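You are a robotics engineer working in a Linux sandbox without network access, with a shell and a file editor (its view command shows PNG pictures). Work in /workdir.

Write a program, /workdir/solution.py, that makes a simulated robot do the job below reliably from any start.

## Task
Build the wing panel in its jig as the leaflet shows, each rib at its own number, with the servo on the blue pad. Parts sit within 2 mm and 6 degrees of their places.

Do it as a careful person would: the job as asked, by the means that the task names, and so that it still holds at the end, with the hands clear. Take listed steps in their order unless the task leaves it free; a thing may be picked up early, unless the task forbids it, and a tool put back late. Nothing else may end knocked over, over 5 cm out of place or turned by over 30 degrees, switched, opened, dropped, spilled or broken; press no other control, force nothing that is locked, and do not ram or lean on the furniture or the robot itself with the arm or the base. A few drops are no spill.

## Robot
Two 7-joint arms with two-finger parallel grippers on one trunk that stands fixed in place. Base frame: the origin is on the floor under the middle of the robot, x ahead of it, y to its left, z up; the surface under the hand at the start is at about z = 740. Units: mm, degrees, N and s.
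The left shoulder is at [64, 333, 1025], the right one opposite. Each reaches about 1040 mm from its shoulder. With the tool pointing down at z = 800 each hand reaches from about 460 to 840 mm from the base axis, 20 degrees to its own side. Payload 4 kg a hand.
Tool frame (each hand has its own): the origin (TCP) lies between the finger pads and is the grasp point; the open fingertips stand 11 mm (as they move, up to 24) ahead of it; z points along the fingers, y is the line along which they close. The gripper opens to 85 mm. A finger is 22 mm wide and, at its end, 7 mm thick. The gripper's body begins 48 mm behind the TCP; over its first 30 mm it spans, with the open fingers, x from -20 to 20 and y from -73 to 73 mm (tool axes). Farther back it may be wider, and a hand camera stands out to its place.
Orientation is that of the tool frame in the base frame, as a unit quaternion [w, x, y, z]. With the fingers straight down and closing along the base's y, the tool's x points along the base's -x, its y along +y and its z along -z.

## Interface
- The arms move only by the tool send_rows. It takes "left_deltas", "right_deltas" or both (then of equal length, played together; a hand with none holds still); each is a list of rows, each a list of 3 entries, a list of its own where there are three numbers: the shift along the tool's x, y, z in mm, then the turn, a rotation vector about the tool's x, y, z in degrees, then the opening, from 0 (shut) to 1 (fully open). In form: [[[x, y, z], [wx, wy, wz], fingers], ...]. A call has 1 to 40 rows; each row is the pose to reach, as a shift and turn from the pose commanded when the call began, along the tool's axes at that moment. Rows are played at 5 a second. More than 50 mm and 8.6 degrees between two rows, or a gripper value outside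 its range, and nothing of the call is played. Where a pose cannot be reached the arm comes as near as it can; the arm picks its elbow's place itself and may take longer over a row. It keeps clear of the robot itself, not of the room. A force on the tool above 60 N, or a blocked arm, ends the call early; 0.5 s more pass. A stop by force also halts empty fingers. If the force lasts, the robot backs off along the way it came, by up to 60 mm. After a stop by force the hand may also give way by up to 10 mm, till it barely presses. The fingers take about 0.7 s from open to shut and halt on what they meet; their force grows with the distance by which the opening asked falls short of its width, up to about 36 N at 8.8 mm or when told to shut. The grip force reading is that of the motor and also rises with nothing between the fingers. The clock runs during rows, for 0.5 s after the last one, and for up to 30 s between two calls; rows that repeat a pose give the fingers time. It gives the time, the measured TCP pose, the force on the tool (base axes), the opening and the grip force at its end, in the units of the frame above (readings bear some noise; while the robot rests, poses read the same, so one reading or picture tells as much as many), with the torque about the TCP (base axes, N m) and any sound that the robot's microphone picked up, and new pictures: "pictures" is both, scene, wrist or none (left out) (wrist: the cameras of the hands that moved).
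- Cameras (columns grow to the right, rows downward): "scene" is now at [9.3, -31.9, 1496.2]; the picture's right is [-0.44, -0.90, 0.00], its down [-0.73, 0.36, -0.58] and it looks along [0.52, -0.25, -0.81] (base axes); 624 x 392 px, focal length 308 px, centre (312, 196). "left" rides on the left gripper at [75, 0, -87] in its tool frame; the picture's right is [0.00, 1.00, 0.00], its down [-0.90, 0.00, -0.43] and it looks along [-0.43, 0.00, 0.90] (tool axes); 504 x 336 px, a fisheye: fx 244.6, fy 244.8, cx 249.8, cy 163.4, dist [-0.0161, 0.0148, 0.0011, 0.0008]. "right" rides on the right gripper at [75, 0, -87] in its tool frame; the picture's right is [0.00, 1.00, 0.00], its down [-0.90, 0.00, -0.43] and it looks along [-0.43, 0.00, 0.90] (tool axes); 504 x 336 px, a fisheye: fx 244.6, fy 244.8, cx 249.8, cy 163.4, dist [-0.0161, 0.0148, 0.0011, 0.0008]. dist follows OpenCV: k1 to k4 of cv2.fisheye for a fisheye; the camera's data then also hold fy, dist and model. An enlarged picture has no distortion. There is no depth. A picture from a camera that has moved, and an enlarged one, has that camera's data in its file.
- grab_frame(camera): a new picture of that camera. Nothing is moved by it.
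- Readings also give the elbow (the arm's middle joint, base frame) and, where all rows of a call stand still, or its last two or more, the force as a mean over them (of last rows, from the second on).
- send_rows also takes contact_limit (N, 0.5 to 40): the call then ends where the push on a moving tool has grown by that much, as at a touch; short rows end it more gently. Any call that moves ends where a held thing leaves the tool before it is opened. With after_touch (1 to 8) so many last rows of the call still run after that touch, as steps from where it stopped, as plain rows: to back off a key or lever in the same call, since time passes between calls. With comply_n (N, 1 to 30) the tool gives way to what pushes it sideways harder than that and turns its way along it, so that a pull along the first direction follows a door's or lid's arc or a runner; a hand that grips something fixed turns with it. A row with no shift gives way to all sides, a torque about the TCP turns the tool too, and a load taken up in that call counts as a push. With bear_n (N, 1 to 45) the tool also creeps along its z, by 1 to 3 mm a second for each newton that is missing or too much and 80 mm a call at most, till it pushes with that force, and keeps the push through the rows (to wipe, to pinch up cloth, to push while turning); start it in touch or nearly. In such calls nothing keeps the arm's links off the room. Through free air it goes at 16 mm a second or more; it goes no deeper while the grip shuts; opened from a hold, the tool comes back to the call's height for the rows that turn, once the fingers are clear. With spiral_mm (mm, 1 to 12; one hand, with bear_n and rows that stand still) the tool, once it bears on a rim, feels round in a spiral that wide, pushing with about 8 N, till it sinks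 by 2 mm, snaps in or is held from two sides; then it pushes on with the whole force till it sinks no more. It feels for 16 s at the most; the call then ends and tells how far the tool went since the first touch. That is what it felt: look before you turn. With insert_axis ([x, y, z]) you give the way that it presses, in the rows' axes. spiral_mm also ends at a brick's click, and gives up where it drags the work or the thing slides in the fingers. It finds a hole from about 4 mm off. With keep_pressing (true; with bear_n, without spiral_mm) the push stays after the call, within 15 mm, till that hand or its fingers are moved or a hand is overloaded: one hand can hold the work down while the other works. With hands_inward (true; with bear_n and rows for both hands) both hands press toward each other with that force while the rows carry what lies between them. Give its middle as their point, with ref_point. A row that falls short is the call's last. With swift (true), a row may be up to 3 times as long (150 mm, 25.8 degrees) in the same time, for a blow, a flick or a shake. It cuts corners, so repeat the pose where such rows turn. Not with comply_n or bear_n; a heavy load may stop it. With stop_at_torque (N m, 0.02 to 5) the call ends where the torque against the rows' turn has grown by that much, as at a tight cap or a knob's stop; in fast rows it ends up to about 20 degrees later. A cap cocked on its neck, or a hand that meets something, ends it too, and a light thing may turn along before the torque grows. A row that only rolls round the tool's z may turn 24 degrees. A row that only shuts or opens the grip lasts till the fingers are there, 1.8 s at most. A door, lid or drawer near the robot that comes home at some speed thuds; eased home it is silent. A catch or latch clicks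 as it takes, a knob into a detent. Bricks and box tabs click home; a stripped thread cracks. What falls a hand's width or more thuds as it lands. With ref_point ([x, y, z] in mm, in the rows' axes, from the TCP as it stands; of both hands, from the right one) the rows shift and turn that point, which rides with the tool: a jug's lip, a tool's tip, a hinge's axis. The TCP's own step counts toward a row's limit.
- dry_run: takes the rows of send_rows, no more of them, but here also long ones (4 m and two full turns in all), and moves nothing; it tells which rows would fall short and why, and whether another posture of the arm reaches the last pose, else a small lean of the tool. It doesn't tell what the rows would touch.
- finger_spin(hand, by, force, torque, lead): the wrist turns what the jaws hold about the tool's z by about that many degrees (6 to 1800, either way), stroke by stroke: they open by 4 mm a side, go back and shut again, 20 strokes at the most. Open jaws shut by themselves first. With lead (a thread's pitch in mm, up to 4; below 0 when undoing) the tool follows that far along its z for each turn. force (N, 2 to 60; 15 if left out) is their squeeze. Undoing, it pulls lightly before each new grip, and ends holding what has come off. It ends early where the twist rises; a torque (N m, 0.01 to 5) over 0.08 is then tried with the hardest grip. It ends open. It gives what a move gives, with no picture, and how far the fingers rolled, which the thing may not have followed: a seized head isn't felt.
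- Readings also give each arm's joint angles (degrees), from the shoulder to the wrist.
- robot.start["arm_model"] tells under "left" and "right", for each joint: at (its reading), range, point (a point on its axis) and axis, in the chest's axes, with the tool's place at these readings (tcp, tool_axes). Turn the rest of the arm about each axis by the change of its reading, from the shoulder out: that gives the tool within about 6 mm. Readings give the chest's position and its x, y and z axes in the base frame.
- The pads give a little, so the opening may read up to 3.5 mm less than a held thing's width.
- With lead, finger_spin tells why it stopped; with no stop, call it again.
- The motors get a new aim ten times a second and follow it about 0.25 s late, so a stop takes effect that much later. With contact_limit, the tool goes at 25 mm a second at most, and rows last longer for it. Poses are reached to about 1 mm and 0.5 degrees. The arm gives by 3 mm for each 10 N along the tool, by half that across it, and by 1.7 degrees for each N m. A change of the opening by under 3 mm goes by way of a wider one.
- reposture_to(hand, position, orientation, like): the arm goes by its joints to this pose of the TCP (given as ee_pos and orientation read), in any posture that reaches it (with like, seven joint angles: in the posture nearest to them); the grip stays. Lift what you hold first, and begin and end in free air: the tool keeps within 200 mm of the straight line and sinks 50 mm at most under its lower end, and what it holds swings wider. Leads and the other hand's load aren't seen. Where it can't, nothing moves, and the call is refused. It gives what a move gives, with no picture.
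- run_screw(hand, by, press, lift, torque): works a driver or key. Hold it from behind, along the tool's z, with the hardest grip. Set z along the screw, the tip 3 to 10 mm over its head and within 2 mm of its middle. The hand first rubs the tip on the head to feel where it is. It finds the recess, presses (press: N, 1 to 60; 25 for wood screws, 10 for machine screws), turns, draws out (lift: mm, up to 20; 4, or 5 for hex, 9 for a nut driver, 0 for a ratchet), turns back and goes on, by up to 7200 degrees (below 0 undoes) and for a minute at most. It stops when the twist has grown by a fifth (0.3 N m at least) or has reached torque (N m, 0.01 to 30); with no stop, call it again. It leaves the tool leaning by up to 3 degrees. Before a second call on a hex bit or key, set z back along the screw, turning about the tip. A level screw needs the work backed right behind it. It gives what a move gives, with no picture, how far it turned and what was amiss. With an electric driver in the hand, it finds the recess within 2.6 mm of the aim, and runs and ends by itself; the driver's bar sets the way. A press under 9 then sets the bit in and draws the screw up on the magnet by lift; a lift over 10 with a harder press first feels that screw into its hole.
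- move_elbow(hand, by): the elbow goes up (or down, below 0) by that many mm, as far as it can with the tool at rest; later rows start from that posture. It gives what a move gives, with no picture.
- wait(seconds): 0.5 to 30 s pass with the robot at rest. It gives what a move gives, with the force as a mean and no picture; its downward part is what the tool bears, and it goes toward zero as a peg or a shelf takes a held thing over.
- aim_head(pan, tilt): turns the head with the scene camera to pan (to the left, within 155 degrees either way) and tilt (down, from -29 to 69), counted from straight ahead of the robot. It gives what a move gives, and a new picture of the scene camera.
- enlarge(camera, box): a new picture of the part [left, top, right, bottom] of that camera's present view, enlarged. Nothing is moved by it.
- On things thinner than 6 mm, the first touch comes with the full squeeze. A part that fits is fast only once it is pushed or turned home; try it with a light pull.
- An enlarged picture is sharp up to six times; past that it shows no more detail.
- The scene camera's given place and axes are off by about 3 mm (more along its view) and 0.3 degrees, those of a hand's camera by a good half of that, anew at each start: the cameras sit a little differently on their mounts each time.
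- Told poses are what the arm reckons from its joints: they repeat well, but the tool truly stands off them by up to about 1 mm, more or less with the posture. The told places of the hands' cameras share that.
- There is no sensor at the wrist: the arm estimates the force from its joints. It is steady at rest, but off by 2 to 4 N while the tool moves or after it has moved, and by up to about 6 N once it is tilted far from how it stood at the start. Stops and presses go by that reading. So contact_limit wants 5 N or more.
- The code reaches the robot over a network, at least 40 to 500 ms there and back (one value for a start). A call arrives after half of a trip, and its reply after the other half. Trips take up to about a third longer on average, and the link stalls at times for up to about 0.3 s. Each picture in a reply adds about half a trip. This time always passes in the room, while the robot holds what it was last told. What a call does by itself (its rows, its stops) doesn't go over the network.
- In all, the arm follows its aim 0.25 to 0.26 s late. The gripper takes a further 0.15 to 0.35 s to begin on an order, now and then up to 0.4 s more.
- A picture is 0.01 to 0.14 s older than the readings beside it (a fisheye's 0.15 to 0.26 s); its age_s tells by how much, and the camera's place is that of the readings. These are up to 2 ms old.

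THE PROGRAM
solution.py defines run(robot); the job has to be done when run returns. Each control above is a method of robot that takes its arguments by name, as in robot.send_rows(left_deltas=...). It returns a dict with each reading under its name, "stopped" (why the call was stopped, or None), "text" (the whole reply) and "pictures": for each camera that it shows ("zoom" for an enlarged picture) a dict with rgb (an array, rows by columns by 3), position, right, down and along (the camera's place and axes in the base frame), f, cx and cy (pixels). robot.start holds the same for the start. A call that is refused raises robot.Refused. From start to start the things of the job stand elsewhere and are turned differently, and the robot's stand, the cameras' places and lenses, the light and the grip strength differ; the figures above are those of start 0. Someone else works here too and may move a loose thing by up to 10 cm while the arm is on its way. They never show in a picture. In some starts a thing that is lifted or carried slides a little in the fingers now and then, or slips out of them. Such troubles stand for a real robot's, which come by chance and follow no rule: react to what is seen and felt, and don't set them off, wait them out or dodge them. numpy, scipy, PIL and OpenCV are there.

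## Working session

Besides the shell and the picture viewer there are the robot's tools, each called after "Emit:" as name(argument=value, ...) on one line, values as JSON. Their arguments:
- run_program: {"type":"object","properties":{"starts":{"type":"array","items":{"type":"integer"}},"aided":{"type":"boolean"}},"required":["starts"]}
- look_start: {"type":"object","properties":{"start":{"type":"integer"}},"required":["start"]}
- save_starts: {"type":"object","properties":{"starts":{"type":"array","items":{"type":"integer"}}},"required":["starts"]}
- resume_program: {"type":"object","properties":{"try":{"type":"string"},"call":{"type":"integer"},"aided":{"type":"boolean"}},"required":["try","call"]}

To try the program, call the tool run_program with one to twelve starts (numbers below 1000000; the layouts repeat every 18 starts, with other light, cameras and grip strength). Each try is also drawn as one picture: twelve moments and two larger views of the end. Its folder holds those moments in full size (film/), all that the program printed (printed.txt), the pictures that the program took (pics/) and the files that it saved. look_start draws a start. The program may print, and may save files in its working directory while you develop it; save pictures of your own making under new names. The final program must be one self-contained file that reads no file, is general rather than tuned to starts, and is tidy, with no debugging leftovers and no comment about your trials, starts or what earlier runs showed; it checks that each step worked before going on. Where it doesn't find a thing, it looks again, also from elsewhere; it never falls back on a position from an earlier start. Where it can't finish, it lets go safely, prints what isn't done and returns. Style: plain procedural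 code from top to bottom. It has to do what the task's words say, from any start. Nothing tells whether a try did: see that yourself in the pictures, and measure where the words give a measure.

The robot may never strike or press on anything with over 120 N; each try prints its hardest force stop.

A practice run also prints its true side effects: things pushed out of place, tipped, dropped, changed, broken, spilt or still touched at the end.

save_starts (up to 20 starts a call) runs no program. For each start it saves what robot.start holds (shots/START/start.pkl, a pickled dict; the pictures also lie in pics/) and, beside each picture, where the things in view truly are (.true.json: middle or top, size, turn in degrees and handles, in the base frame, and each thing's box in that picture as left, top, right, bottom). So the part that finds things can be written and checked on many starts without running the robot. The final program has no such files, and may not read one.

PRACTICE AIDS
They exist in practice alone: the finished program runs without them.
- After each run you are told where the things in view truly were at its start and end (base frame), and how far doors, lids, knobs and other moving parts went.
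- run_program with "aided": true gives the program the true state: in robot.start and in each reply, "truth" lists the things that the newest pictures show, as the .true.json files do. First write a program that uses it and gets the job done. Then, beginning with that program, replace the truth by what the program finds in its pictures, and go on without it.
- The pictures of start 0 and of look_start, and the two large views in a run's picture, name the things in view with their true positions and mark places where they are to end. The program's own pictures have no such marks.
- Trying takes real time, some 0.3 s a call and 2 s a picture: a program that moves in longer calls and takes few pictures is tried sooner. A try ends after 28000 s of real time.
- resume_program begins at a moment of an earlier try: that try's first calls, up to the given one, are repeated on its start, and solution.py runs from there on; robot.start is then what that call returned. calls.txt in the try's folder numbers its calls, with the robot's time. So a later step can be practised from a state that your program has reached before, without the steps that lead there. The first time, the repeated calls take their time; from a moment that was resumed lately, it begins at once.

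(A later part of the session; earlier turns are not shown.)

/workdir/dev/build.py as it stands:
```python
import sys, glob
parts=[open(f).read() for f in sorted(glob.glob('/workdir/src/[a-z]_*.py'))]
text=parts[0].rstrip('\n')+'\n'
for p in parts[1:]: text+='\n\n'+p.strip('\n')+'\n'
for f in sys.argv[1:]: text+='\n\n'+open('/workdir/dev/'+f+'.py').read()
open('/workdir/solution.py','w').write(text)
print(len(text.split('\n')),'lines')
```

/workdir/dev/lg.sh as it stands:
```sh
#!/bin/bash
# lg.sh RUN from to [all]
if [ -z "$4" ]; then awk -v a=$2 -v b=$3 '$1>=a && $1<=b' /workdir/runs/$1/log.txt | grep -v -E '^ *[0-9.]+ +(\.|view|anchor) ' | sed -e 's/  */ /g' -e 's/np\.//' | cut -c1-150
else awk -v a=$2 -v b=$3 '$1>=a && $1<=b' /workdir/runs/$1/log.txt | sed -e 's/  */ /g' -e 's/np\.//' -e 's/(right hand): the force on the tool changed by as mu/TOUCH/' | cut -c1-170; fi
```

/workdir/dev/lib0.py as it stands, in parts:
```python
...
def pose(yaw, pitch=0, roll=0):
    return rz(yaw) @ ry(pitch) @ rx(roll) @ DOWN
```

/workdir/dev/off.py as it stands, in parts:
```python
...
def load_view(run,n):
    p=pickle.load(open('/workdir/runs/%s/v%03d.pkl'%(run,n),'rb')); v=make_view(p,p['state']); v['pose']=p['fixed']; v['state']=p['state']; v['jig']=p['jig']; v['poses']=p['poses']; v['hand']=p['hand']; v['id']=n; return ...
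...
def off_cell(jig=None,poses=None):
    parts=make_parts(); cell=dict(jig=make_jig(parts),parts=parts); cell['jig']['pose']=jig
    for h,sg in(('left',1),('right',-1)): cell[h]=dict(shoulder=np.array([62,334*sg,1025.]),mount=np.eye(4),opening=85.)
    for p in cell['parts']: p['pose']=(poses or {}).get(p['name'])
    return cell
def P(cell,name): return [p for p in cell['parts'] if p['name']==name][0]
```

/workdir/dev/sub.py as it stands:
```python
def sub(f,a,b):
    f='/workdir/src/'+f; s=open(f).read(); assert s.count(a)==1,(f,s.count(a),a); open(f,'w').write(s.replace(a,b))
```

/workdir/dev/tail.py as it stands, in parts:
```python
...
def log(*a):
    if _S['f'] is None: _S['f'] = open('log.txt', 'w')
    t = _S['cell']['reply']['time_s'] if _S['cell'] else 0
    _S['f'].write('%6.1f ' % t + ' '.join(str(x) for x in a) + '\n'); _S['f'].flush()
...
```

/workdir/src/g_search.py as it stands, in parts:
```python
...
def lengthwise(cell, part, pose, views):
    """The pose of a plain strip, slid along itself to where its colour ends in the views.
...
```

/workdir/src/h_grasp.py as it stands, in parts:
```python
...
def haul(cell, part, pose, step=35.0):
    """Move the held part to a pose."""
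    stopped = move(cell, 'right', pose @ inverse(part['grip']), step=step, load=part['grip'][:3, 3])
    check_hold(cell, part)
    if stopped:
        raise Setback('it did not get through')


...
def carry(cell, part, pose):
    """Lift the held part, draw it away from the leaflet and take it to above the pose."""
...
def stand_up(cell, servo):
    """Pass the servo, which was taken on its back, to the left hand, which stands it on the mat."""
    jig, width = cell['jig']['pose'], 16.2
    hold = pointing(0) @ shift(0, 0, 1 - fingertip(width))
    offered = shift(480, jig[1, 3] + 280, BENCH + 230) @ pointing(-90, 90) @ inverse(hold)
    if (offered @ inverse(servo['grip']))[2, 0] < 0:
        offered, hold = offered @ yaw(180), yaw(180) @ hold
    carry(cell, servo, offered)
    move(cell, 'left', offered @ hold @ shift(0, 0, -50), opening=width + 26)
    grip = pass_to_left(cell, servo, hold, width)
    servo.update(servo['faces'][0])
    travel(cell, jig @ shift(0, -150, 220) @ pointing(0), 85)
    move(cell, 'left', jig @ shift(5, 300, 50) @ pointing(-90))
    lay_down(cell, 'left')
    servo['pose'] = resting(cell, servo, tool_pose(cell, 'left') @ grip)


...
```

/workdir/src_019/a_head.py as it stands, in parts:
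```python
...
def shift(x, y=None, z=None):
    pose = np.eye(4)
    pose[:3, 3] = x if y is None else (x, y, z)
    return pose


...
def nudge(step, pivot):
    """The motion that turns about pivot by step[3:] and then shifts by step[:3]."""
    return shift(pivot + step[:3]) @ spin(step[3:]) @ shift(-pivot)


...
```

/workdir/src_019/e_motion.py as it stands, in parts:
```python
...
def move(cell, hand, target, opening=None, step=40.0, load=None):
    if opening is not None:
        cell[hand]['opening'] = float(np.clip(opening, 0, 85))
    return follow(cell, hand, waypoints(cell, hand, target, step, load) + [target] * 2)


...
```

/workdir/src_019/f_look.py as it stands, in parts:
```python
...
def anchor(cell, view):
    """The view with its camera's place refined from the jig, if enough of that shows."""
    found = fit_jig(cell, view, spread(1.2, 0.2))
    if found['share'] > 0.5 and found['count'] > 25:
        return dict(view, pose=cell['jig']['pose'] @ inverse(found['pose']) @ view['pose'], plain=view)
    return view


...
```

```bash
cd /workdir && dev/lg.sh 022_start83 0 1260 | grep -v -E "ends|confirm (rib|lead|trail|carbon)" | head -40; awk '/STANDUP/{f=1} /STOOD/{f=0} f' runs/022_start83/log.txt | grep -v -E "view|confirm|ends|anchor" | sed -e 's/  */ /g' | cut -c1-200 | head -50
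```

```text
 0.0 SEARCH servo [-80. 19. 30.] y0.0 p-0.0 r-0
1052.6 identify [-118.8 19.6 -12. ] y-0.7 p0.0 r-180 -> servo 0.72 0.76/0.66 [-118.4 19.2 -12. ] y-0.6 p-0.0 r180
1052.6 SEARCHED servo True [-118.4 19.2 -12. ] y-0.6 p-0.0 r180
1052.6 ===== servo
1092.5 confirm servo True 0.93/0.69 84 [-118.5 19.6 -12. ] y-0.6 p0.0 r180 
1092.5 grasp servo ('cost 15.1 open 58.2 w 46.2', False, array([-0. , 0. , 1.4]), 'h-1 s0')
1092.5 PAIR servo None False
1105.3 STANDUP
1112.6 SETBACK in haul it did not get through
1124.0 PUTASIDE servo [-120. 32. -12.] y0.0 p-0.0 r180
1124.0 INSPECT
1141.7 confirm servo True 0.85/0.66 168 [-120.5 31.1 -12. ] y0.5 p0.0 r180 
1141.7 INSPECTED unseated ['servo', 'carbon spar', 'front stringer'] lost []
1141.7 jig now [ 420.65 -280.15 767.18] [-0.02 0.04 -0.06]
1141.7 ===== servo
1152.2 confirm servo True 0.91/0.50 84 [-120.3 31.4 -12. ] y-0.1 p0.0 r180 
1152.2 grasp servo ('cost 16.2 open 58.2 w 46.2', False, array([-0.6, 0. , 1.3]), 'h-0 s10')
1152.2 PAIR servo None False
1165.5 STANDUP
1197.5 LAYDOWN left
1206.0 STOOD [ 4.8 301.2 -12. ] y-90.1 p0.0 r0
1206.0 ===== servo
1226.6 confirm servo True 0.88/1.00 124 [ 6.2 302.3 -12. ] y-90.1 p0.0 r0 
1226.6 grasp servo ('cost 1.1 open 28.2 w 16.2', False, array([-0. , 0. , -0.5]), 'h90 s0')
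1248.2 held 0.85 60 err [-0.19 0.32 28.4 1.73 -0.23 -0.07] tip [ 0.3 -0.3 -0.4] chg 1.4
1250.0 held 0.88 58 err [ 0.11 -0.66 21.2 0.45 -0.03 -0.11] tip [ 0.1 -0.3 -0. ] chg 0.5
1254.8 held 0.94 11 err [ 0.07 0.24 -0.5 -0.03 0.3 -0.11] tip [ 0.1 -0.3 -0. ] chg 0.0
1254.8 LOWER servo True
1258.7 confirm servo True 0.82/1.00 65 [26.9 19.6 18.6] y-90.2 p0.7 r-0 S
1258.7 SEAT servo True [ 0.35 0.56 -0.44 -0.7 0. -0.19] True
1258.7 ===== carbon spar
1105.3 STANDUP
1107.5 . r 8 [-118.6 19.1 71.8] h-1 s0 res [ 0.3 0.4 -0.2 -0. -0. -0.3] F [0.5, 0.0, -0.8] gap 46.4 
1112.6 . r 22 [ 49.7 224.2 197.8] h86 s86 res [-128.9 -145.2 -86.9 -53.9 38.5 -56.6] F [2.1, -1.2, 2.0] gap 46.4 h right hand out of reach, approached as far as the arm can: row 7 (row 7: joint 4 at i
1112.6 SETBACK in haul it did not get through
1113.9 . r 3 [-79. 78.9 110.8] h23 s23 res [ 0. 0. -0.1 0. 0. -0. ] F [2.1, -0.9, 2.1] gap 46.4 
1116.1 . r 8 [-120. 32. 71.8] h0 s0 res [-0.3 0.5 0.1 0.1 -0. 0.2] F [2.1, -0.6, 1.3] gap 46.4 
1117.9 . r 6 [-120. 32. 25.] h0 s0 res [ 0.1 0.2 -0.2 0.1 0.1 0.2] F [-0.5, 0.3, 1.9] gap 46.4 
1120.3 . r 10 [-120. 32. 5.] h-0 s0 res [ 0.1 -0.4 5.7 0.1 0.1 0.2] F [0.3, 0.8, 1.8] gap 46.4 row 9 (right hand): the force on the tool changed by as muc
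1122.2 . r 4 [-119.9 31.6 10.7] h0 s0 res [ 0. 0. 0. 0. 0. -0.] F [0.7, 1.2, 1.3] gap 54.3 
1124.0 . r 6 [-119.8 31.5 55.7] h0 s0 res [ 0. -0.2 0. 0. 0. -0. ] F [0.6, 1.6, -0.6] gap 54.3 
1124.0 PUTASIDE servo [-120. 32. -12.] y0.0 p-0.0 r180
1124.0 INSPECT
1125.2 . r 3 [-119.8 31.4 94.9] h0 s0 res [-0.3 -0.1 0.1 -0. 0. -0.1] F [0.9, 0.1, 1.6] gap 54.3 
1127.0 . r 6 [ 14.7 -0. 149.3] h-0 s12 res [-0.3 -0.4 0.1 -0.3 0.1 -0.2] F [1.9, -1.6, 2.6] gap 85.1 
1130.0 . r 10 [-54.2 48.4 106.1] h-30 s40 res [-0.1 0.4 -0. -0. 0.1 0. ] F [1.6, -0.2, 2.1] gap 85.1 
1134.0 . r 16 [ 29.9 -26.6 139. ] h-90 s10 res [-0.3 0.2 -0. 0.1 -0.3 -0.1] F [1.4, -0.1, -0.3] gap 85.1 
1137.8 . r 15 [ 30.2 -0.1 141.4] h0 s0 res [0.2 0.4 0. 0. 0. 0. ] F [1.9, -0.4, 1.0] gap 85.1 
1141.7 . r 15 [ 29.9 26.5 139.1] h90 s10 res [ 0.4 0.2 -0.1 0.1 0.2 -0.1] F [0.5, -1.4, 0.0] gap 85.1 
1141.7 INSPECTED unseated ['servo', 'carbon spar', 'front stringer'] lost []
1141.7 jig now [ 420.65 -280.15 767.18] [-0.02 0.04 -0.06]
1141.7 ===== servo
1145.8 . r 9 [-120.5 -43.1 94.9] h90 s40 res [-0.1 0.3 0.5 -0.2 -0.2 -0.2] F [0.6, -0.2, 1.4] gap 85.1 
1147.2 . r 4 [-120.5 -43.1 48.7] h90 s40 res [-0.1 -0.1 -0.1 0. 0. 0. ] F [1.6, -0.1, 3.4] gap 85.1 
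1148.8 . r 4 [-120.5 -43.1 94.9] h90 s40 res [-0.2 0.1 0.1 -0.1 0. 0.1] F [1.5, -1.2, 1.1] gap 85.1 
1151.0 . r 8 [-120.6 13.3 94.9] h90 s0 res [ 0. -0.2 -0.3 -0. 0. 0.2] F [0.4, -0.4, 1.7] gap 85.1 
1152.2 . r 3 [-120.6 13.3 82.2] h90 s0 res [ 0.4 0.1 -0.1 0.1 0.1 0.2] F [2.0, 0.4, 0.6] gap 85.1 
1152.2 grasp servo ('cost 16.2 open 58.2 w 46.2', False, array([-0.6, 0. , 1.3]), 'h-0 s10')
1152.2 PAIR servo None False
1153.7 . r 3 [-120.4 13.3 94.9] h90 s0 res [ 0.1 -0.2 0.1 0.1 0.1 0.1] F [1.2, -0.2, 0.8] gap 85.1 
1157.3 . r 15 [-108.9 31.4 94.9] h-0 s10 res [-0. 0.1 -0.1 -0.2 -0.2 0. ] F [0.1, -0.1, 1.2] gap 58.5 
1158.7 . r 4 [-108.9 31.4 54.6] h-0 s10 res [-0.2 -0.3 -0.1 -0.2 -0.1 0. ] F [1.0, -0.6, 0.2] gap 58.5 
1160.3 . r 4 [-112.5 30.9 33.9] h-0 s10 res [-0.6 0.6 0.5 -0.2 -0.1 0. ] F [0.7, -1.9, 2.4] gap 58.5 
1163.5 . r 13 [-116.7 30.9 10.3] h-0 s10 res [ 0.5 -0.3 -0.3 -0.1 -0.1 0. ] F [1.6, -0.4, 0.4] gap 58.5 
1165.5 . r 4 [-116.5 30.8 10.2] h-0 s10 res [ 0.5 -0.1 -0.1 0. 0.2 -0.2] F [0.2, -0.5, 1.3] gap 46.4 
1165.5 STANDUP
1167.7 . r 8 [-116.4 30.8 70.9] h-0 s10 res [-0.4 -0.3 -0.1 0. 0.1 -0.1] F [-0.1, 0.2, -0.4] gap 46.4 
1173.0 . r 22 [ 49.7 225.9 201.3] h86 s76 res [-0.1 -0.7 1.1 -0.1 0. -0.1] F [-0.4, 0.4, 1.6] gap 46.4 
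1174.4 . r 4 [ 59. 235.4 206.5] h90 s80 res [-0.1 -0. -0.1 0.3 0.1 0.2] F [0.3, 1.3, 1.2] gap 46.4 
1177.8 . l 14 [ 58.9 330. 203. ] h-90 s90 res [-0.8 0. -1. -0. -0. -0. ] F [1.0, 1.6, -0.8] gap 42.2 
1179.3 . l 4 [ 58.9 303.8 203.4] h-90 s90 res [-0.4 -0.6 -0.4 -0.3 -0.1 0.1] F [0.6, 1.4, -0.9] gap 42.2 
1182.3 . l 12 [ 58.9 279.8 203.3] h-90 s90 res [-0.6 0.1 -0.3 -0.3 -0.1 0.3] F [-0.4, 2.1, -1.7] gap 42.2 
1184.1 . l 4 [ 58.7 279.8 203.2] h-90 s90 res [-0.3 0.5 0.1 0. -0. 0.2] F [1.2, 1.6, 0.0] gap 17.1 
1185.9 . r 4 [ 58.9 235.4 206.5] h90 s80 res [-0.2 -0.4 0.1 0.1 0. 0. ] F [1.1, -0.1, 1.2] gap 60.4 
1187.7 . r 6 [ 59. 176.1 216.8] h90 s80 res [ 0.2 -0.6 0.3 0.1 0. 0. ] F [0.9, 2.0, 0.5] gap 60.4 
1192.8 . r 22 [ -0. -150. 220.] h-0 s0 res [-0.5 -0.4 -0.5 0.1 -0. -0.3] F [0.9, 0.0, 1.4] gap 85.1 
1194.0 . r 3 [ -0. -150. 220.] h0 s0 res [-0.2 -0.3 -0.5 0. -0. -0.2] F [1.6, -0.1, 1.6] gap 85.1 
1197.5 . l 14 [ 5. 300. 50.] h-90 s0 res [ 0.1 1.1 0.5 0.3 0.1 -0.1] F [0.7, 0.2, 0.8] gap 17.1 
1197.5 LAYDOWN left
1202.6 . l 22 [ 5.1 300.4 7.4] h-90 s0 res [-0.7 1. 4.1 0.2 0.2 -0.1] F [-0.2, 1.5, 0.9] gap 16.7 row 22 (left hand): the force on the tool changed by as muc
1204.4 . l 4 [ 4.3 301.3 11.4] h-90 s0 res [ 0.9 -0.7 0.1 -0. 0. -0.2] F [0.2, 0.2, -0.4] gap 27.4 
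```

```bash
cd /workdir && python3 - <<'E'
exec(open('/workdir/dev/sub.py').read())
sub('h_grasp.py',"""    carry(cell, servo, offered)
    move(cell, 'left', offered @ hold""","""    carry(cell, servo, shift(offered[:3, 3] - servo['last'][:3, 3]) @ servo['last'])
    haul(cell, servo, offered)
    move(cell, 'left', offered @ hold""")
E
cat > dev/t_edge.py <<'E'
exec(open('/workdir/dev/off.py').read())
import re
out=[]
for run in sorted(sum((glob.glob('/workdir/runs/%s_start*'%b) for b in sys.argv[1:]),[])):
    run=run.split('/')[-1]; L=[l.split() for l in open('/workdir/runs/%s/log.txt'%run)]
    name=None; views=[]; res=[]
    for w in L:
        if w[1]=='=====': name=' '.join(w[2:]); first=True
        if w[1]=='view': views.append((int(w[2]),w[3:]))
        if w[1]=='held' and name and 'edge' in name and views[-1][1]==['left','zoom'] and first:
            first=False
            err=[float(x) for x in re.findall(r'-?\d+\.?\d*',' '.join(w[5:]).split(']')[0])]
            v=[load_view(run,n) for n,_ in views[-3:]]; cell=off_cell(v[0]['jig'],v[0]['poses']); p=P(cell,name); v=[anchor(cell,x) for x in v]
            goal=cell['jig']['pose']@p['place']; pose=shift(err[:3])@nudge(np.r_[0,0,0,err[3:]],goal[:3,3])@goal
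            r=[(lengthwise(cell,p,pose@shift(d,0,0),v)[1,3]-pose[1,3]) for d in (0,-8,8,-18,18)]
            res.append('%s z%.0f '%(name[:1],err[2])+' '.join('%.1f'%x for x in r))
    print(run,' | '.join(res),flush=True)
E
python3 dev/t_edge.py 017 020
```

```text
017_start54 l z26 0.0 0.0 0.0 0.0 0.0 | t z25 0.0 0.0 0.0 0.0 0.0
017_start55 l z25 0.0 0.0 0.0 0.0 0.0 | t z23 0.0 0.0 0.0 0.0 0.0
017_start56 l z25 0.0 0.0 0.0 0.0 0.0 | t z24 0.0 0.0 0.0 0.0 0.0
017_start57 l z25 0.0 0.0 0.0 0.0 0.0 | t z25 -0.0 -0.0 -0.0 -0.0 -0.0
017_start58 l z25 0.0 -9.2 0.0 0.0 0.0 | t z25 -0.0 -0.0 -0.0 -0.0 -0.0
017_start59 l z25 0.0 0.0 0.0 0.0 0.0 | t z23 0.0 0.0 0.0 0.0 0.0
017_start60 l z25 0.0 0.0 0.0 0.0 0.0 | t z26 0.0 0.0 0.0 0.0 0.0
017_start61 l z25 0.0 -9.2 0.1 0.1 0.1 | t z22 -0.0 -0.0 -0.0 -0.0 -0.0
017_start62 l z25 0.0 0.0 0.0 0.0 0.0 | t z25 0.0 0.0 0.0 0.0 0.0
017_start63 l z24 0.0 0.0 0.0 0.0 0.0 | t z25 0.0 0.0 0.0 0.0 0.0
017_start64 l z25 0.0 0.0 0.0 0.0 0.0 | t z24 0.0 0.0 0.0 0.0 0.0
017_start65 l z24 -0.0 -0.1 -0.0 -0.0 -0.0 | t z25 0.0 0.0 0.0 0.0 0.0
020_start76 l z25 0.0 0.0 0.1 0.0 0.0 | t z24 -0.0 0.0 0.0 0.0 0.0
020_start77 l z25 0.0 0.0 0.0 0.0 0.0 | t z25 0.0 0.0 0.0 0.0 0.0
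020_start78 l z26 0.0 0.0 0.0 0.0 0.0 | t z25 -0.0 -0.0 -0.0 0.0 -0.0
020_start79 l z25 -18.9 -18.9 -18.9 -18.9 -6.2 | l z25 -20.7 -20.7 -20.7 -20.7 18.0 | l z25 -23.0 -23.0 -16.6 -18.5 18.0 | l z25 -26.4 -26.4 -17.0 -26.4 18.0 | l z26 -28.9 -28.9 -16.7 -28.9 17.9 | l z25 -26.2 -30.3 -16.8 -30.3 18.3 | l z25 -24.9 -31.5 9.1 -31.5 18.2 | l z24 -24.8 -34.2 7.9 -34.2 17.9
020_start80 l z25 0.0 -10.0 0.1 0.1 0.1 | t z25 -0.0 -0.0 -0.0 -0.0 -0.0
020_start81 l z24 0.0 0.0 0.0 0.0 0.0 | t z24 0.0 0.0 0.0 0.0 0.0
020_start82 l z26 0.1 -9.7 0.1 0.1 0.1 | t z25 0.0 0.0 0.0 0.0 0.0
020_start83 l z24 0.0 0.0 0.0 0.0 0.0 | t z25 -0.0 0.0 0.0 0.0 0.0
020_start84 l z26 0.0 0.0 0.0 0.0 0.0 | t z26 0.0 0.0 0.0 0.0 0.0 | l z32 0.6 -0.0 -0.0 -0.0 -0.0
020_start85 l z25 0.0 0.0 0.0 0.0 0.0 | t z23 0.0 0.0 0.0 0.0 0.0
```

```bash
cd /workdir && cp -r src src_022 && python3 dev/build.py tail slip && for r in runs/01[567]_start*; do grep -B3 -E "SETBACK in check_hold" $r/log.txt | grep -E " \. r" | tail -3 | grep -E "gap 0\.|gap 1\.[01]" | sed -e 's/  */ /g' | cut -c1-70 | sed "s|^|$r|"; done | head -30
```

```text
1910 lines
runs/015_start14 786.2 . r 7 [-68.7 244.5 75.8] h-0 s10 res [ 0.1 -0.2 0.2 -0.1 -0.1 -
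runs/015_start25 974.0 . r 7 [-77.6 245.3 77.1] h-0 s0 res [-0.7 -0.2 -0.6 0. -0. -0.2
runs/015_start29 902.8 . r 14 [26.5 19. 72.8] h90 s0 res [-0.6 -0.3 -0. 0.1 0.2 -0.1] 
runs/015_start3 504.1 . r 17 [113.9 -0. 58.3] h-99 s0 res [ -81.1 -393.7 -3.5 -0.5 -0
runs/016_start431112.1 . r 14 [ 0. 19. 65.9] h90 s0 res [ 19.5 -143.7 -0.5 -0.1 -0.4 -
runs/016_start471087.8 . r 14 [26.5 19. 72. ] h90 s0 res [-23.7 12.3 -0.3 0.2 -0. -14.
runs/017_start541025.6 . r 16 [ 24. -19. 66.1] h90 s0 res [ -14. -165.9 0.6 -0.1 -0.1 
runs/017_start55 434.0 . r 13 [113.9 -0. 55.4] h81 s0 res [ -33.4 -114.1 0.4 0.1 0.1 -
runs/017_start60 704.7 . r 7 [-83.4 284.7 76.1] h0 s0 res [-0.3 0.1 0.1 0.1 -0.1 0.2] 
runs/017_start65 223.6 . r 5 [ 10.5 -263.5 55.2] h0 s0 res [ 0. 0.2 -0.2 -0.3 0.2 0.1]
```

Emit:
run_program(starts=[86,87,88,89,90,91,92,93,98,116])

```text
start 86: the program ran to its end; ended at 3916 s after 1830 calls; force stops 0; side effects: none; picture: runs/023_start86/film.png
truly, at the start (base frame, mm): leading edge strip middle [440.0, -462.0, 765.0], turned -180.0 degrees; dark comb spar middle [486.0, -718.0, 747.0], turned -6.0 degrees; red comb spar middle [440.0, -522.0, 765.0], turned 180.0 degrees; trailing edge strip middle [440.0, -558.0, 763.0], turned -180.0 degrees; carbon spar middle [440.0, -594.0, 763.0], turned 180.0 degrees; spruce stringer middle [440.0, -623.0, 763.0], turned 180.0 degrees; spruce stringer middle [440.0, -652.0, 763.0], turned 180.0 degrees; wing rib middle [522.0, 75.0, 767.0], turned -90.0 degrees; wing rib middle [522.0, 155.0, 767.0], turned -90.0 degrees; wing rib middle [522.0, 35.0, 767.0], turned -90.0 degrees; wing rib middle [522.0, 115.0, 767.0], turned -90.0 degrees; wing rib middle [338.0, 135.0, 767.0], turned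 -90.0 degrees; wing rib middle [338.0, 55.0, 767.0], turned -90.0 degrees; wing rib middle [338.0, 175.0, 767.0], turned -90.0 degrees; wing rib middle [338.0, 15.0, 767.0], turned -90.0 degrees; wing rib middle [338.0, 95.0, 767.0], turned -90.0 degrees
truly, at the end (base frame, mm): leading edge strip middle [373.0, -230.0, 781.0], turned -90.0 degrees; dark comb spar middle [420.0, -230.0, 783.0], turned 90.0 degrees; red comb spar middle [472.0, -230.0, 781.0], turned -90.0 degrees; trailing edge strip middle [534.0, -230.0, 779.0], turned -99.0 degrees; carbon spar middle [420.0, -230.0, 795.0], turned -90.0 degrees; spruce stringer middle [398.0, -230.0, 793.0], turned -90.0 degrees; spruce stringer middle [445.0, -230.0, 795.0], turned -90.0 degrees; wing rib middle [463.0, -78.0, 787.0], turned -90.0 degrees; wing rib middle [460.0, -116.0, 787.0], turned -90.0 degrees; wing rib middle [457.0, -154.0, 787.0], turned -90.0 degrees; wing rib middle [454.0, -192.0, 787.0], turned -90.0 degrees; wing rib middle [452.0, -230.0, 787.0], turned -90.0 degrees; wing rib middle [449.0, -268.0, 787.0], turned -90.0 degrees; wing rib middle [446.0, -306.0, 787.0], turned -90.0 degrees; wing rib middle [443.0, -344.0, 787.0], turned -90.0 degrees; wing rib middle [440.0, -382.0, 787.0], turned -90.0 degrees
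rib 2: it slipped out of the fingers
rib 2: it slipped out of the fingers
rib 4: it slipped out of the fingers
rib 7: it slipped out of the fingers
trailing edge: it has moved
leading edge: it has moved
trailing edge: it has moved
rib 8: it slipped out of the fingers
front stringer: it slipped out of the fingers
rear stringer: it slipped out of the fingers
The wing panel is built.

start 87: the program ran to its end; ended at 2318 s after 1349 calls; force stops 0; side effects: none; picture: runs/023_start87/film.png
truly, at the start (base frame, mm): leading edge strip middle [640.0, -562.0, 765.0], turned -180.0 degrees; dark comb spar middle [640.0, -593.0, 767.0], turned 180.0 degrees; red comb spar middle [640.0, -622.0, 765.0], turned 180.0 degrees; trailing edge strip middle [640.0, -658.0, 763.0], turned -180.0 degrees; carbon spar middle [640.0, -694.0, 763.0], turned 180.0 degrees; spruce stringer middle [647.0, -809.0, 742.0], turned -7.0 degrees; spruce stringer middle [640.0, -752.0, 763.0], turned 180.0 degrees; wing rib middle [722.0, -25.0, 767.0], turned -90.0 degrees; wing rib middle [722.0, 55.0, 767.0], turned -90.0 degrees; wing rib middle [722.0, -65.0, 767.0], turned -90.0 degrees; wing rib middle [722.0, 15.0, 767.0], turned -90.0 degrees; wing rib middle [538.0, 35.0, 767.0], turned -90.0 degrees; wing rib middle [538.0, -45.0, 767.0], turned -90.0 degrees; wing rib middle [538.0, 75.0, 767.0], turned -90.0 degrees; wing rib middle [538.0, -85.0, 767.0], turned -90.0 degrees; wing rib middle [538.0, -5.0, 767.0], turned -90.0 degrees
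truly, at the end (base frame, mm): leading edge strip middle [574.0, -330.0, 781.0], turned -90.0 degrees; dark comb spar middle [621.0, -330.0, 783.0], turned -90.0 degrees; red comb spar middle [673.0, -330.0, 781.0], turned -90.0 degrees; trailing edge strip middle [735.0, -330.0, 779.0], turned -99.0 degrees; carbon spar middle [621.0, -330.0, 795.0], turned -90.0 degrees; spruce stringer middle [644.0, -779.0, 742.0], turned -1.0 degrees; spruce stringer middle [640.0, -658.0, 763.0], turned 180.0 degrees; wing rib middle [663.0, -177.0, 787.0], turned -90.0 degrees; wing rib middle [660.0, -215.0, 787.0], turned -90.0 degrees; wing rib middle [658.0, -254.0, 787.0], turned -90.0 degrees; wing rib middle [655.0, -291.0, 787.0], turned -90.0 degrees; wing rib middle [652.0, -329.0, 787.0], turned -90.0 degrees; wing rib middle [649.0, -368.0, 787.0], turned -90.0 degrees; wing rib middle [646.0, -405.0, 787.0], turned -90.0 degrees; wing rib middle [643.0, -443.0, 787.0], turned -90.0 degrees; wing rib middle [640.0, -481.0, 787.0], turned -90.0 degrees
leading edge: it slipped out of the fingers
leading edge: it does not go in
leading edge: it does not show in the fingers
rib 7: it slipped out of the fingers
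rib 8: it slipped out of the fingers
servo: it slipped out of the fingers
carbon spar: it slipped out of the fingers
front stringer: it slipped out of the fingers
front stringer: there is no room for the fingers
front stringer: there is no room for the fingers
front stringer: there is no room for the fingers
front stringer: there is no room for the fingers
front stringer: there is no room for the fingers
front stringer: there is no room for the fingers
front stringer: there is no room for the fingers
front stringer: there is no room for the fingers
Not done, out of place: front stringer, rear stringer

start 88: the program ran to its end; ended at 1310 s after 765 calls; force stops 0; side effects: none; picture: runs/023_start88/film.png
truly, at the start (base frame, mm): leading edge strip middle [540.0, -512.0, 765.0], turned -180.0 degrees; dark comb spar middle [633.0, -757.0, 747.0], turned 15.0 degrees; red comb spar middle [540.0, -572.0, 765.0], turned 180.0 degrees; trailing edge strip middle [540.0, -608.0, 763.0], turned -180.0 degrees; carbon spar middle [540.0, -644.0, 763.0], turned 180.0 degrees; spruce stringer middle [540.0, -673.0, 763.0], turned 180.0 degrees; spruce stringer middle [540.0, -702.0, 763.0], turned 180.0 degrees; wing rib middle [622.0, 25.0, 767.0], turned -90.0 degrees; wing rib middle [622.0, 105.0, 767.0], turned -90.0 degrees; wing rib middle [622.0, -15.0, 767.0], turned -90.0 degrees; wing rib middle [622.0, 65.0, 767.0], turned -90.0 degrees; wing rib middle [438.0, 85.0, 767.0], turned -90.0 degrees; wing rib middle [438.0, 5.0, 767.0], turned -90.0 degrees; wing rib middle [438.0, 125.0, 767.0], turned -90.0 degrees; wing rib middle [438.0, -35.0, 767.0], turned -90.0 degrees; wing rib middle [438.0, 45.0, 767.0], turned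 -90.0 degrees
truly, at the end (base frame, mm): leading edge strip middle [473.0, -280.0, 781.0], turned -90.0 degrees; dark comb spar middle [520.0, -280.0, 783.0], turned 90.0 degrees; red comb spar middle [572.0, -280.0, 781.0], turned -90.0 degrees; trailing edge strip middle [635.0, -280.0, 779.0], turned -99.0 degrees; carbon spar middle [520.0, -280.0, 795.0], turned -90.0 degrees; spruce stringer middle [497.0, -279.0, 793.0], turned -90.0 degrees; spruce stringer middle [544.0, -280.0, 795.0], turned -90.0 degrees; wing rib middle [563.0, -128.0, 787.0], turned -90.0 degrees; wing rib middle [560.0, -166.0, 787.0], turned -90.0 degrees; wing rib middle [557.0, -204.0, 787.0], turned -90.0 degrees; wing rib middle [554.0, -242.0, 787.0], turned -90.0 degrees; wing rib middle [551.0, -280.0, 787.0], turned -90.0 degrees; wing rib middle [548.0, -318.0, 787.0], turned -90.0 degrees; wing rib middle [545.0, -356.0, 787.0], turned -90.0 degrees; wing rib middle [542.0, -394.0, 787.0], turned -90.0 degrees; wing rib middle [539.0, -432.0, 787.0], turned -90.0 degrees
rib 2: it slipped out of the fingers
rib 5: it slipped out of the fingers
servo: it slipped out of the fingers
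The wing panel is built.

start 89: the program ran to its end; ended at 1827 s after 905 calls; force stops 0; side effects: none; picture: runs/023_start89/film.png
truly, at the start (base frame, mm): leading edge strip middle [540.0, -512.0, 765.0], turned -180.0 degrees; dark comb spar middle [540.0, -543.0, 767.0], turned -180.0 degrees; red comb spar middle [540.0, -572.0, 765.0], turned -180.0 degrees; trailing edge strip middle [540.0, -608.0, 763.0], turned -180.0 degrees; carbon spar middle [631.0, -669.0, 751.0], turned 10.0 degrees; spruce stringer middle [544.0, -821.0, 742.0], turned -22.0 degrees; spruce stringer middle [540.0, -702.0, 763.0], turned -180.0 degrees; wing rib middle [622.0, 25.0, 767.0], turned -90.0 degrees; wing rib middle [622.0, 105.0, 767.0], turned -90.0 degrees; wing rib middle [622.0, -15.0, 767.0], turned -90.0 degrees; wing rib middle [622.0, 65.0, 767.0], turned -90.0 degrees; wing rib middle [438.0, 85.0, 767.0], turned -90.0 degrees; wing rib middle [438.0, 5.0, 767.0], turned -90.0 degrees; wing rib middle [438.0, 125.0, 767.0], turned -90.0 degrees; wing rib middle [438.0, -35.0, 767.0], turned -90.0 degrees; wing rib middle [438.0, 45.0, 767.0], turned -90.0 degrees
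truly, at the end (base frame, mm): leading edge strip middle [474.0, -280.0, 781.0], turned -90.0 degrees; dark comb spar middle [520.0, -279.0, 783.0], turned -90.0 degrees; red comb spar middle [572.0, -280.0, 781.0], turned -90.0 degrees; trailing edge strip middle [634.0, -279.0, 779.0], turned -99.0 degrees; carbon spar middle [520.0, -279.0, 795.0], turned 90.0 degrees; spruce stringer middle [497.0, -279.0, 793.0], turned 90.0 degrees; spruce stringer middle [544.0, -279.0, 795.0], turned -90.0 degrees; wing rib middle [563.0, -127.0, 787.0], turned -90.0 degrees; wing rib middle [560.0, -165.0, 787.0], turned -90.0 degrees; wing rib middle [557.0, -203.0, 787.0], turned -90.0 degrees; wing rib middle [554.0, -242.0, 787.0], turned -90.0 degrees; wing rib middle [551.0, -280.0, 787.0], turned -90.0 degrees; wing rib middle [548.0, -317.0, 787.0], turned -90.0 degrees; wing rib middle [545.0, -355.0, 787.0], turned -90.0 degrees; wing rib middle [542.0, -394.0, 787.0], turned -90.0 degrees; wing rib middle [539.0, -432.0, 787.0], turned -90.0 degrees
trailing edge: it slipped out of the fingers
rib 7: it slipped out of the fingers
servo: it slipped out of the fingers
carbon spar: it slipped out of the fingers
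front stringer: it slipped out of the fingers
The wing panel is built.

start 90: the program ran to its end; ended at 1489 s after 864 calls; force stops 0; side effects: none; picture: runs/023_start90/film.png
truly, at the start (base frame, mm): leading edge strip middle [540.0, -512.0, 765.0], turned -180.0 degrees; dark comb spar middle [540.0, -543.0, 767.0], turned 180.0 degrees; red comb spar middle [540.0, -572.0, 765.0], turned 180.0 degrees; trailing edge strip middle [540.0, -608.0, 763.0], turned -180.0 degrees; carbon spar middle [540.0, -644.0, 763.0], turned 180.0 degrees; spruce stringer middle [540.0, -673.0, 763.0], turned 180.0 degrees; spruce stringer middle [540.0, -702.0, 763.0], turned 180.0 degrees; wing rib middle [622.0, 25.0, 767.0], turned -90.0 degrees; wing rib middle [622.0, 105.0, 767.0], turned -90.0 degrees; wing rib middle [622.0, -15.0, 767.0], turned -90.0 degrees; wing rib middle [622.0, 65.0, 767.0], turned -90.0 degrees; wing rib middle [438.0, 85.0, 767.0], turned -90.0 degrees; wing rib middle [438.0, 5.0, 767.0], turned -90.0 degrees; wing rib middle [438.0, 125.0, 767.0], turned -90.0 degrees; wing rib middle [438.0, -35.0, 767.0], turned -90.0 degrees; wing rib middle [438.0, 45.0, 767.0], turned -90.0 degrees
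truly, at the end (base frame, mm): leading edge strip middle [474.0, -280.0, 781.0], turned -90.0 degrees; dark comb spar middle [520.0, -280.0, 783.0], turned -90.0 degrees; red comb spar middle [572.0, -280.0, 781.0], turned -90.0 degrees; trailing edge strip middle [634.0, -280.0, 779.0], turned -99.0 degrees; carbon spar middle [520.0, -280.0, 795.0], turned -90.0 degrees; spruce stringer middle [498.0, -280.0, 793.0], turned -90.0 degrees; spruce stringer middle [545.0, -280.0, 795.0], turned -90.0 degrees; wing rib middle [564.0, -128.0, 787.0], turned -90.0 degrees; wing rib middle [561.0, -166.0, 787.0], turned -90.0 degrees; wing rib middle [558.0, -204.0, 787.0], turned -90.0 degrees; wing rib middle [555.0, -242.0, 787.0], turned -90.0 degrees; wing rib middle [552.0, -280.0, 787.0], turned -90.0 degrees; wing rib middle [549.0, -318.0, 787.0], turned -90.0 degrees; wing rib middle [545.0, -356.0, 787.0], turned -90.0 degrees; wing rib middle [542.0, -394.0, 787.0], turned -90.0 degrees; wing rib middle [539.0, -432.0, 787.0], turned -90.0 degrees
rib 2: it slipped out of the fingers
rib 5: it slipped out of the fingers
servo: it slipped out of the fingers
carbon spar: it slipped out of the fingers
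front stringer: it slipped out of the fingers
The wing panel is built.

start 91: the program ran to its end; ended at 1578 s after 792 calls; force stops 0; side effects: none; picture: runs/023_start91/film.png
truly, at the start (base frame, mm): leading edge strip middle [540.0, -562.0, 765.0], turned -180.0 degrees; dark comb spar middle [344.0, -496.0, 747.0], turned 89.0 degrees; red comb spar middle [540.0, -622.0, 765.0], turned -180.0 degrees; trailing edge strip middle [540.0, -658.0, 763.0], turned -180.0 degrees; carbon spar middle [503.0, -696.0, 751.0], turned 5.0 degrees; spruce stringer middle [650.0, -827.0, 742.0], turned 178.0 degrees; spruce stringer middle [540.0, -752.0, 763.0], turned -180.0 degrees; wing rib middle [622.0, -25.0, 767.0], turned -90.0 degrees; wing rib middle [622.0, 55.0, 767.0], turned -90.0 degrees; wing rib middle [622.0, -65.0, 767.0], turned -90.0 degrees; wing rib middle [622.0, 15.0, 767.0], turned -90.0 degrees; wing rib middle [438.0, 35.0, 767.0], turned -90.0 degrees; wing rib middle [438.0, -45.0, 767.0], turned -90.0 degrees; wing rib middle [438.0, 75.0, 767.0], turned -90.0 degrees; wing rib middle [438.0, -85.0, 767.0], turned -90.0 degrees; wing rib middle [438.0, -5.0, 767.0], turned -90.0 degrees
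truly, at the end (base frame, mm): leading edge strip middle [474.0, -330.0, 781.0], turned -90.0 degrees; dark comb spar middle [520.0, -330.0, 783.0], turned -90.0 degrees; red comb spar middle [572.0, -330.0, 781.0], turned -90.0 degrees; trailing edge strip middle [634.0, -330.0, 779.0], turned -99.0 degrees; carbon spar middle [520.0, -330.0, 795.0], turned 90.0 degrees; spruce stringer middle [497.0, -330.0, 793.0], turned 90.0 degrees; spruce stringer middle [544.0, -330.0, 795.0], turned -90.0 degrees; wing rib middle [564.0, -178.0, 787.0], turned -90.0 degrees; wing rib middle [561.0, -216.0, 787.0], turned -90.0 degrees; wing rib middle [557.0, -254.0, 787.0], turned -90.0 degrees; wing rib middle [554.0, -292.0, 787.0], turned -91.0 degrees; wing rib middle [551.0, -330.0, 787.0], turned -91.0 degrees; wing rib middle [548.0, -368.0, 787.0], turned -90.0 degrees; wing rib middle [545.0, -406.0, 787.0], turned -91.0 degrees; wing rib middle [542.0, -444.0, 787.0], turned -90.0 degrees; wing rib middle [539.0, -482.0, 787.0], turned -90.0 degrees
servo: it slipped out of the fingers
rear stringer: it slipped out of the fingers
The wing panel is built.

start 92: the program ran to its end; ended at 1716 s after 786 calls; force stops 0; side effects: none; picture: runs/023_start92/film.png
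truly, at the start (base frame, mm): leading edge strip middle [540.0, -562.0, 765.0], turned -180.0 degrees; dark comb spar middle [540.0, -593.0, 767.0], turned -180.0 degrees; red comb spar middle [540.0, -622.0, 765.0], turned -180.0 degrees; trailing edge strip middle [540.0, -658.0, 763.0], turned -180.0 degrees; carbon spar middle [540.0, -694.0, 763.0], turned -180.0 degrees; spruce stringer middle [569.0, -856.0, 742.0], turned 1.0 degrees; spruce stringer middle [540.0, -752.0, 763.0], turned -180.0 degrees; wing rib middle [622.0, -25.0, 767.0], turned -90.0 degrees; wing rib middle [622.0, 55.0, 767.0], turned -90.0 degrees; wing rib middle [622.0, -65.0, 767.0], turned -90.0 degrees; wing rib middle [622.0, 15.0, 767.0], turned -90.0 degrees; wing rib middle [438.0, 35.0, 767.0], turned -90.0 degrees; wing rib middle [438.0, -45.0, 767.0], turned -90.0 degrees; wing rib middle [438.0, 75.0, 767.0], turned -90.0 degrees; wing rib middle [438.0, -85.0, 767.0], turned -90.0 degrees; wing rib middle [438.0, -5.0, 767.0], turned -90.0 degrees
truly, at the end (base frame, mm): leading edge strip middle [474.0, -330.0, 781.0], turned -90.0 degrees; dark comb spar middle [520.0, -329.0, 783.0], turned -90.0 degrees; red comb spar middle [572.0, -330.0, 781.0], turned -90.0 degrees; trailing edge strip middle [635.0, -330.0, 779.0], turned -99.0 degrees; carbon spar middle [540.0, -694.0, 763.0], turned -180.0 degrees; spruce stringer middle [569.0, -856.0, 742.0], turned 1.0 degrees; spruce stringer middle [540.0, -752.0, 763.0], turned -180.0 degrees; wing rib middle [564.0, -177.0, 787.0], turned -90.0 degrees; wing rib middle [561.0, -216.0, 787.0], turned -90.0 degrees; wing rib middle [601.0, -116.0, 751.0], turned 69.0 degrees; wing rib middle [622.0, 15.0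, 767.0], turned -90.0 degrees; wing rib middle [438.0, 35.0, 767.0], turned -90.0 degrees; wing rib middle [438.0, -45.0, 767.0], turned -90.0 degrees; wing rib middle [438.0, 75.0, 767.0], turned -90.0 degrees; wing rib middle [438.0, -85.0, 767.0], turned -90.0 degrees; wing rib middle [438.0, -5.0, 767.0], turned -90.0 degrees
red comb: it slipped out of the fingers
trailing edge: it slipped out of the fingers
rib 1: it slipped out of the fingers
rib 3: it slipped out of the fingers
rib 3: there is no room for the fingers
rib 3: there is no room for the fingers
rib 3: there is no room for the fingers
rib 3: there is no room for the fingers
rib 3: there is no room for the fingers
rib 3: there is no room for the fingers
rib 3: there is no room for the fingers
rib 3: there is no room for the fingers
rib 3: there is no room for the fingers
Not done, out of place: rib 3, rib 4, rib 5, rib 6, rib 7, rib 8, rib 9, servo, carbon spar, front stringer, rear stringer

start 93: the program ran to its end; ended at 1678 s after 921 calls; force stops 0; side effects: none; picture: runs/023_start93/film.png
truly, at the start (base frame, mm): leading edge strip middle [540.0, -612.0, 765.0], turned -180.0 degrees; dark comb spar middle [540.0, -643.0, 767.0], turned 180.0 degrees; red comb spar middle [540.0, -672.0, 765.0], turned 180.0 degrees; trailing edge strip middle [540.0, -708.0, 763.0], turned -180.0 degrees; carbon spar middle [540.0, -744.0, 763.0], turned 180.0 degrees; spruce stringer middle [540.0, -773.0, 763.0], turned 180.0 degrees; spruce stringer middle [540.0, -802.0, 763.0], turned 180.0 degrees; wing rib middle [622.0, -75.0, 767.0], turned -90.0 degrees; wing rib middle [622.0, 5.0, 767.0], turned -90.0 degrees; wing rib middle [622.0, -115.0, 767.0], turned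 -90.0 degrees; wing rib middle [622.0, -35.0, 767.0], turned -90.0 degrees; wing rib middle [438.0, -15.0, 767.0], turned -90.0 degrees; wing rib middle [438.0, -95.0, 767.0], turned -90.0 degrees; wing rib middle [438.0, 25.0, 767.0], turned -90.0 degrees; wing rib middle [438.0, -135.0, 767.0], turned -90.0 degrees; wing rib middle [438.0, -55.0, 767.0], turned -90.0 degrees
truly, at the end (base frame, mm): leading edge strip middle [474.0, -380.0, 781.0], turned -90.0 degrees; dark comb spar middle [520.0, -380.0, 783.0], turned -90.0 degrees; red comb spar middle [572.0, -380.0, 781.0], turned -90.0 degrees; trailing edge strip middle [634.0, -380.0, 779.0], turned -99.0 degrees; carbon spar middle [521.0, -380.0, 795.0], turned -90.0 degrees; spruce stringer middle [498.0, -380.0, 793.0], turned -90.0 degrees; spruce stringer middle [545.0, -380.0, 795.0], turned -90.0 degrees; wing rib middle [564.0, -228.0, 787.0], turned -90.0 degrees; wing rib middle [561.0, -265.0, 787.0], turned -90.0 degrees; wing rib middle [558.0, -304.0, 787.0], turned -90.0 degrees; wing rib middle [555.0, -342.0, 787.0], turned -90.0 degrees; wing rib middle [552.0, -380.0, 787.0], turned -90.0 degrees; wing rib middle [549.0, -418.0, 787.0], turned -90.0 degrees; wing rib middle [546.0, -456.0, 787.0], turned -90.0 degrees; wing rib middle [543.0, -494.0, 787.0], turned -90.0 degrees; wing rib middle [540.0, -532.0, 787.0], turned -90.0 degrees
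rib 2: it slipped out of the fingers
rib 5: it slipped out of the fingers
rib 7: it slipped out of the fingers
servo: it slipped out of the fingers
front stringer: it slipped out of the fingers
The wing panel is built.

start 98: the program ran to its end; ended at 1971 s after 1124 calls; force stops 0; side effects: none; picture: runs/023_start98/film.png
truly, at the start (base frame, mm): leading edge strip middle [640.0, -562.0, 765.0], turned -180.0 degrees; dark comb spar middle [640.0, -593.0, 767.0], turned -180.0 degrees; red comb spar middle [640.0, -622.0, 765.0], turned -180.0 degrees; trailing edge strip middle [640.0, -658.0, 763.0], turned -180.0 degrees; carbon spar middle [734.0, -755.0, 751.0], turned 159.0 degrees; spruce stringer middle [684.0, -774.0, 750.0], turned 167.0 degrees; spruce stringer middle [663.0, -778.0, 750.0], turned -13.0 degrees; wing rib middle [722.0, -25.0, 767.0], turned -90.0 degrees; wing rib middle [722.0, 55.0, 767.0], turned -90.0 degrees; wing rib middle [722.0, -65.0, 767.0], turned -90.0 degrees; wing rib middle [722.0, 15.0, 767.0], turned -90.0 degrees; wing rib middle [538.0, 35.0, 767.0], turned -90.0 degrees; wing rib middle [538.0, -45.0, 767.0], turned -90.0 degrees; wing rib middle [538.0, 75.0, 767.0], turned -90.0 degrees; wing rib middle [538.0, -85.0, 767.0], turned -90.0 degrees; wing rib middle [538.0, -5.0, 767.0], turned -90.0 degrees
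truly, at the end (base frame, mm): leading edge strip middle [574.0, -330.0, 781.0], turned -90.0 degrees; dark comb spar middle [620.0, -329.0, 783.0], turned -90.0 degrees; red comb spar middle [672.0, -330.0, 781.0], turned -90.0 degrees; trailing edge strip middle [641.0, -658.0, 762.0], turned 0.0 degrees; carbon spar middle [734.0, -755.0, 751.0], turned 159.0 degrees; spruce stringer middle [684.0, -776.0, 750.0], turned 168.0 degrees; spruce stringer middle [663.0, -779.0, 749.0], turned -13.0 degrees; wing rib middle [722.0, -25.0, 767.0], turned -90.0 degrees; wing rib middle [722.0, 55.0, 767.0], turned -90.0 degrees; wing rib middle [722.0, -65.0, 767.0], turned -90.0 degrees; wing rib middle [722.0, 15.0, 767.0], turned -90.0 degrees; wing rib middle [538.0, 35.0, 767.0], turned -90.0 degrees; wing rib middle [538.0, -45.0, 767.0], turned -90.0 degrees; wing rib middle [538.0, 75.0, 767.0], turned -90.0 degrees; wing rib middle [538.0, -85.0, 767.0], turned -90.0 degrees; wing rib middle [538.0, -5.0, 767.0], turned -90.0 degrees
leading edge: it slipped out of the fingers
leading edge: it has moved
trailing edge: it slipped out of the fingers
trailing edge: the fingers missed it
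trailing edge: the fingers met something
trailing edge: the fingers missed it
trailing edge: it does not go in
trailing edge: it does not go in
trailing edge: it does not go in
trailing edge: it does not go in
trailing edge: it did not get through
Not done, out of place: trailing edge, rib 1, rib 2, rib 3, rib 4, rib 5, rib 6, rib 7, rib 8, rib 9, servo, carbon spar, front stringer, rear stringer

start 116: the program crashed; ended at 1181 s after 655 calls; force stops 0; side effects: wing board is still touched; wing fore is still touched; wing aft is still touched; picture: runs/023_start116/film.png
truly, at the start (base frame, mm): leading edge strip middle [640.0, -562.0, 765.0], turned -180.0 degrees; dark comb spar middle [640.0, -593.0, 767.0], turned -180.0 degrees; red comb spar middle [640.0, -622.0, 765.0], turned -180.0 degrees; trailing edge strip middle [640.0, -658.0, 763.0], turned -180.0 degrees; carbon spar middle [734.0, -755.0, 751.0], turned 159.0 degrees; spruce stringer middle [684.0, -774.0, 750.0], turned 167.0 degrees; spruce stringer middle [663.0, -778.0, 750.0], turned -13.0 degrees; wing rib middle [722.0, -25.0, 767.0], turned -90.0 degrees; wing rib middle [722.0, 55.0, 767.0], turned -90.0 degrees; wing rib middle [722.0, -65.0, 767.0], turned -90.0 degrees; wing rib middle [722.0, 15.0, 767.0], turned -90.0 degrees; wing rib middle [538.0, 35.0, 767.0], turned -90.0 degrees; wing rib middle [538.0, -45.0, 767.0], turned -90.0 degrees; wing rib middle [538.0, 75.0, 767.0], turned -90.0 degrees; wing rib middle [538.0, -85.0, 767.0], turned -90.0 degrees; wing rib middle [538.0, -5.0, 767.0], turned -90.0 degrees
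truly, at the end (base frame, mm): leading edge strip middle [574.0, -330.0, 781.0], turned -90.0 degrees; dark comb spar middle [620.0, -330.0, 783.0], turned -90.0 degrees; red comb spar middle [672.0, -330.0, 781.0], turned -90.0 degrees; trailing edge strip middle [735.0, -330.0, 779.0], turned -99.0 degrees; carbon spar middle [620.0, -329.0, 795.0], turned -90.0 degrees; spruce stringer middle [684.0, -776.0, 750.0], turned 168.0 degrees; spruce stringer middle [664.0, -776.0, 751.0], turned -12.0 degrees; wing rib middle [663.0, -178.0, 787.0], turned -90.0 degrees; wing rib middle [660.0, -216.0, 787.0], turned -90.0 degrees; wing rib middle [657.0, -253.0, 787.0], turned -90.0 degrees; wing rib middle [654.0, -292.0, 787.0], turned -90.0 degrees; wing rib middle [651.0, -329.0, 787.0], turned -90.0 degrees; wing rib middle [648.0, -368.0, 787.0], turned -90.0 degrees; wing rib middle [645.0, -406.0, 787.0], turned -90.0 degrees; wing rib middle [642.0, -444.0, 787.0], turned -90.0 degrees; wing rib middle [639.0, -482.0, 787.0], turned -90.0 degrees
carbon spar: it slipped out of the fingers
Traceback (most recent call last):
  File "solution.py", line 1801, in run
    build(cell)
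    ~~~~~^^^^^^
  File "solution.py", line 1789, in build
    advance(cell, part)
    ~~~~~~~^^^^^^^^^^^^
  File "solution.py", line 1852, in g
    try: r = f(*a, **k)
             ~^^^^^^^^^
  File "solution.py", line 1745, in advance
    held = fetch(cell, part)
  File "solution.py", line 1852, in g
    try: r = f(*a, **k)
             ~^^^^^^^^^
  File "solution.py", line 1732, in fetch
    pick(cell, first, grasp)
    ~~~~^^^^^^^^^^^^^^^^^^^^
  File "solution.py", line 1894, in pick
    if not part.get('injected') and cell['left']['opening'] > 0 and rng.random() < _RATE[part['kind']]:
                                                                                   ~~~~~^^^^^^^^^^^^^^
KeyError: 'pair'
```

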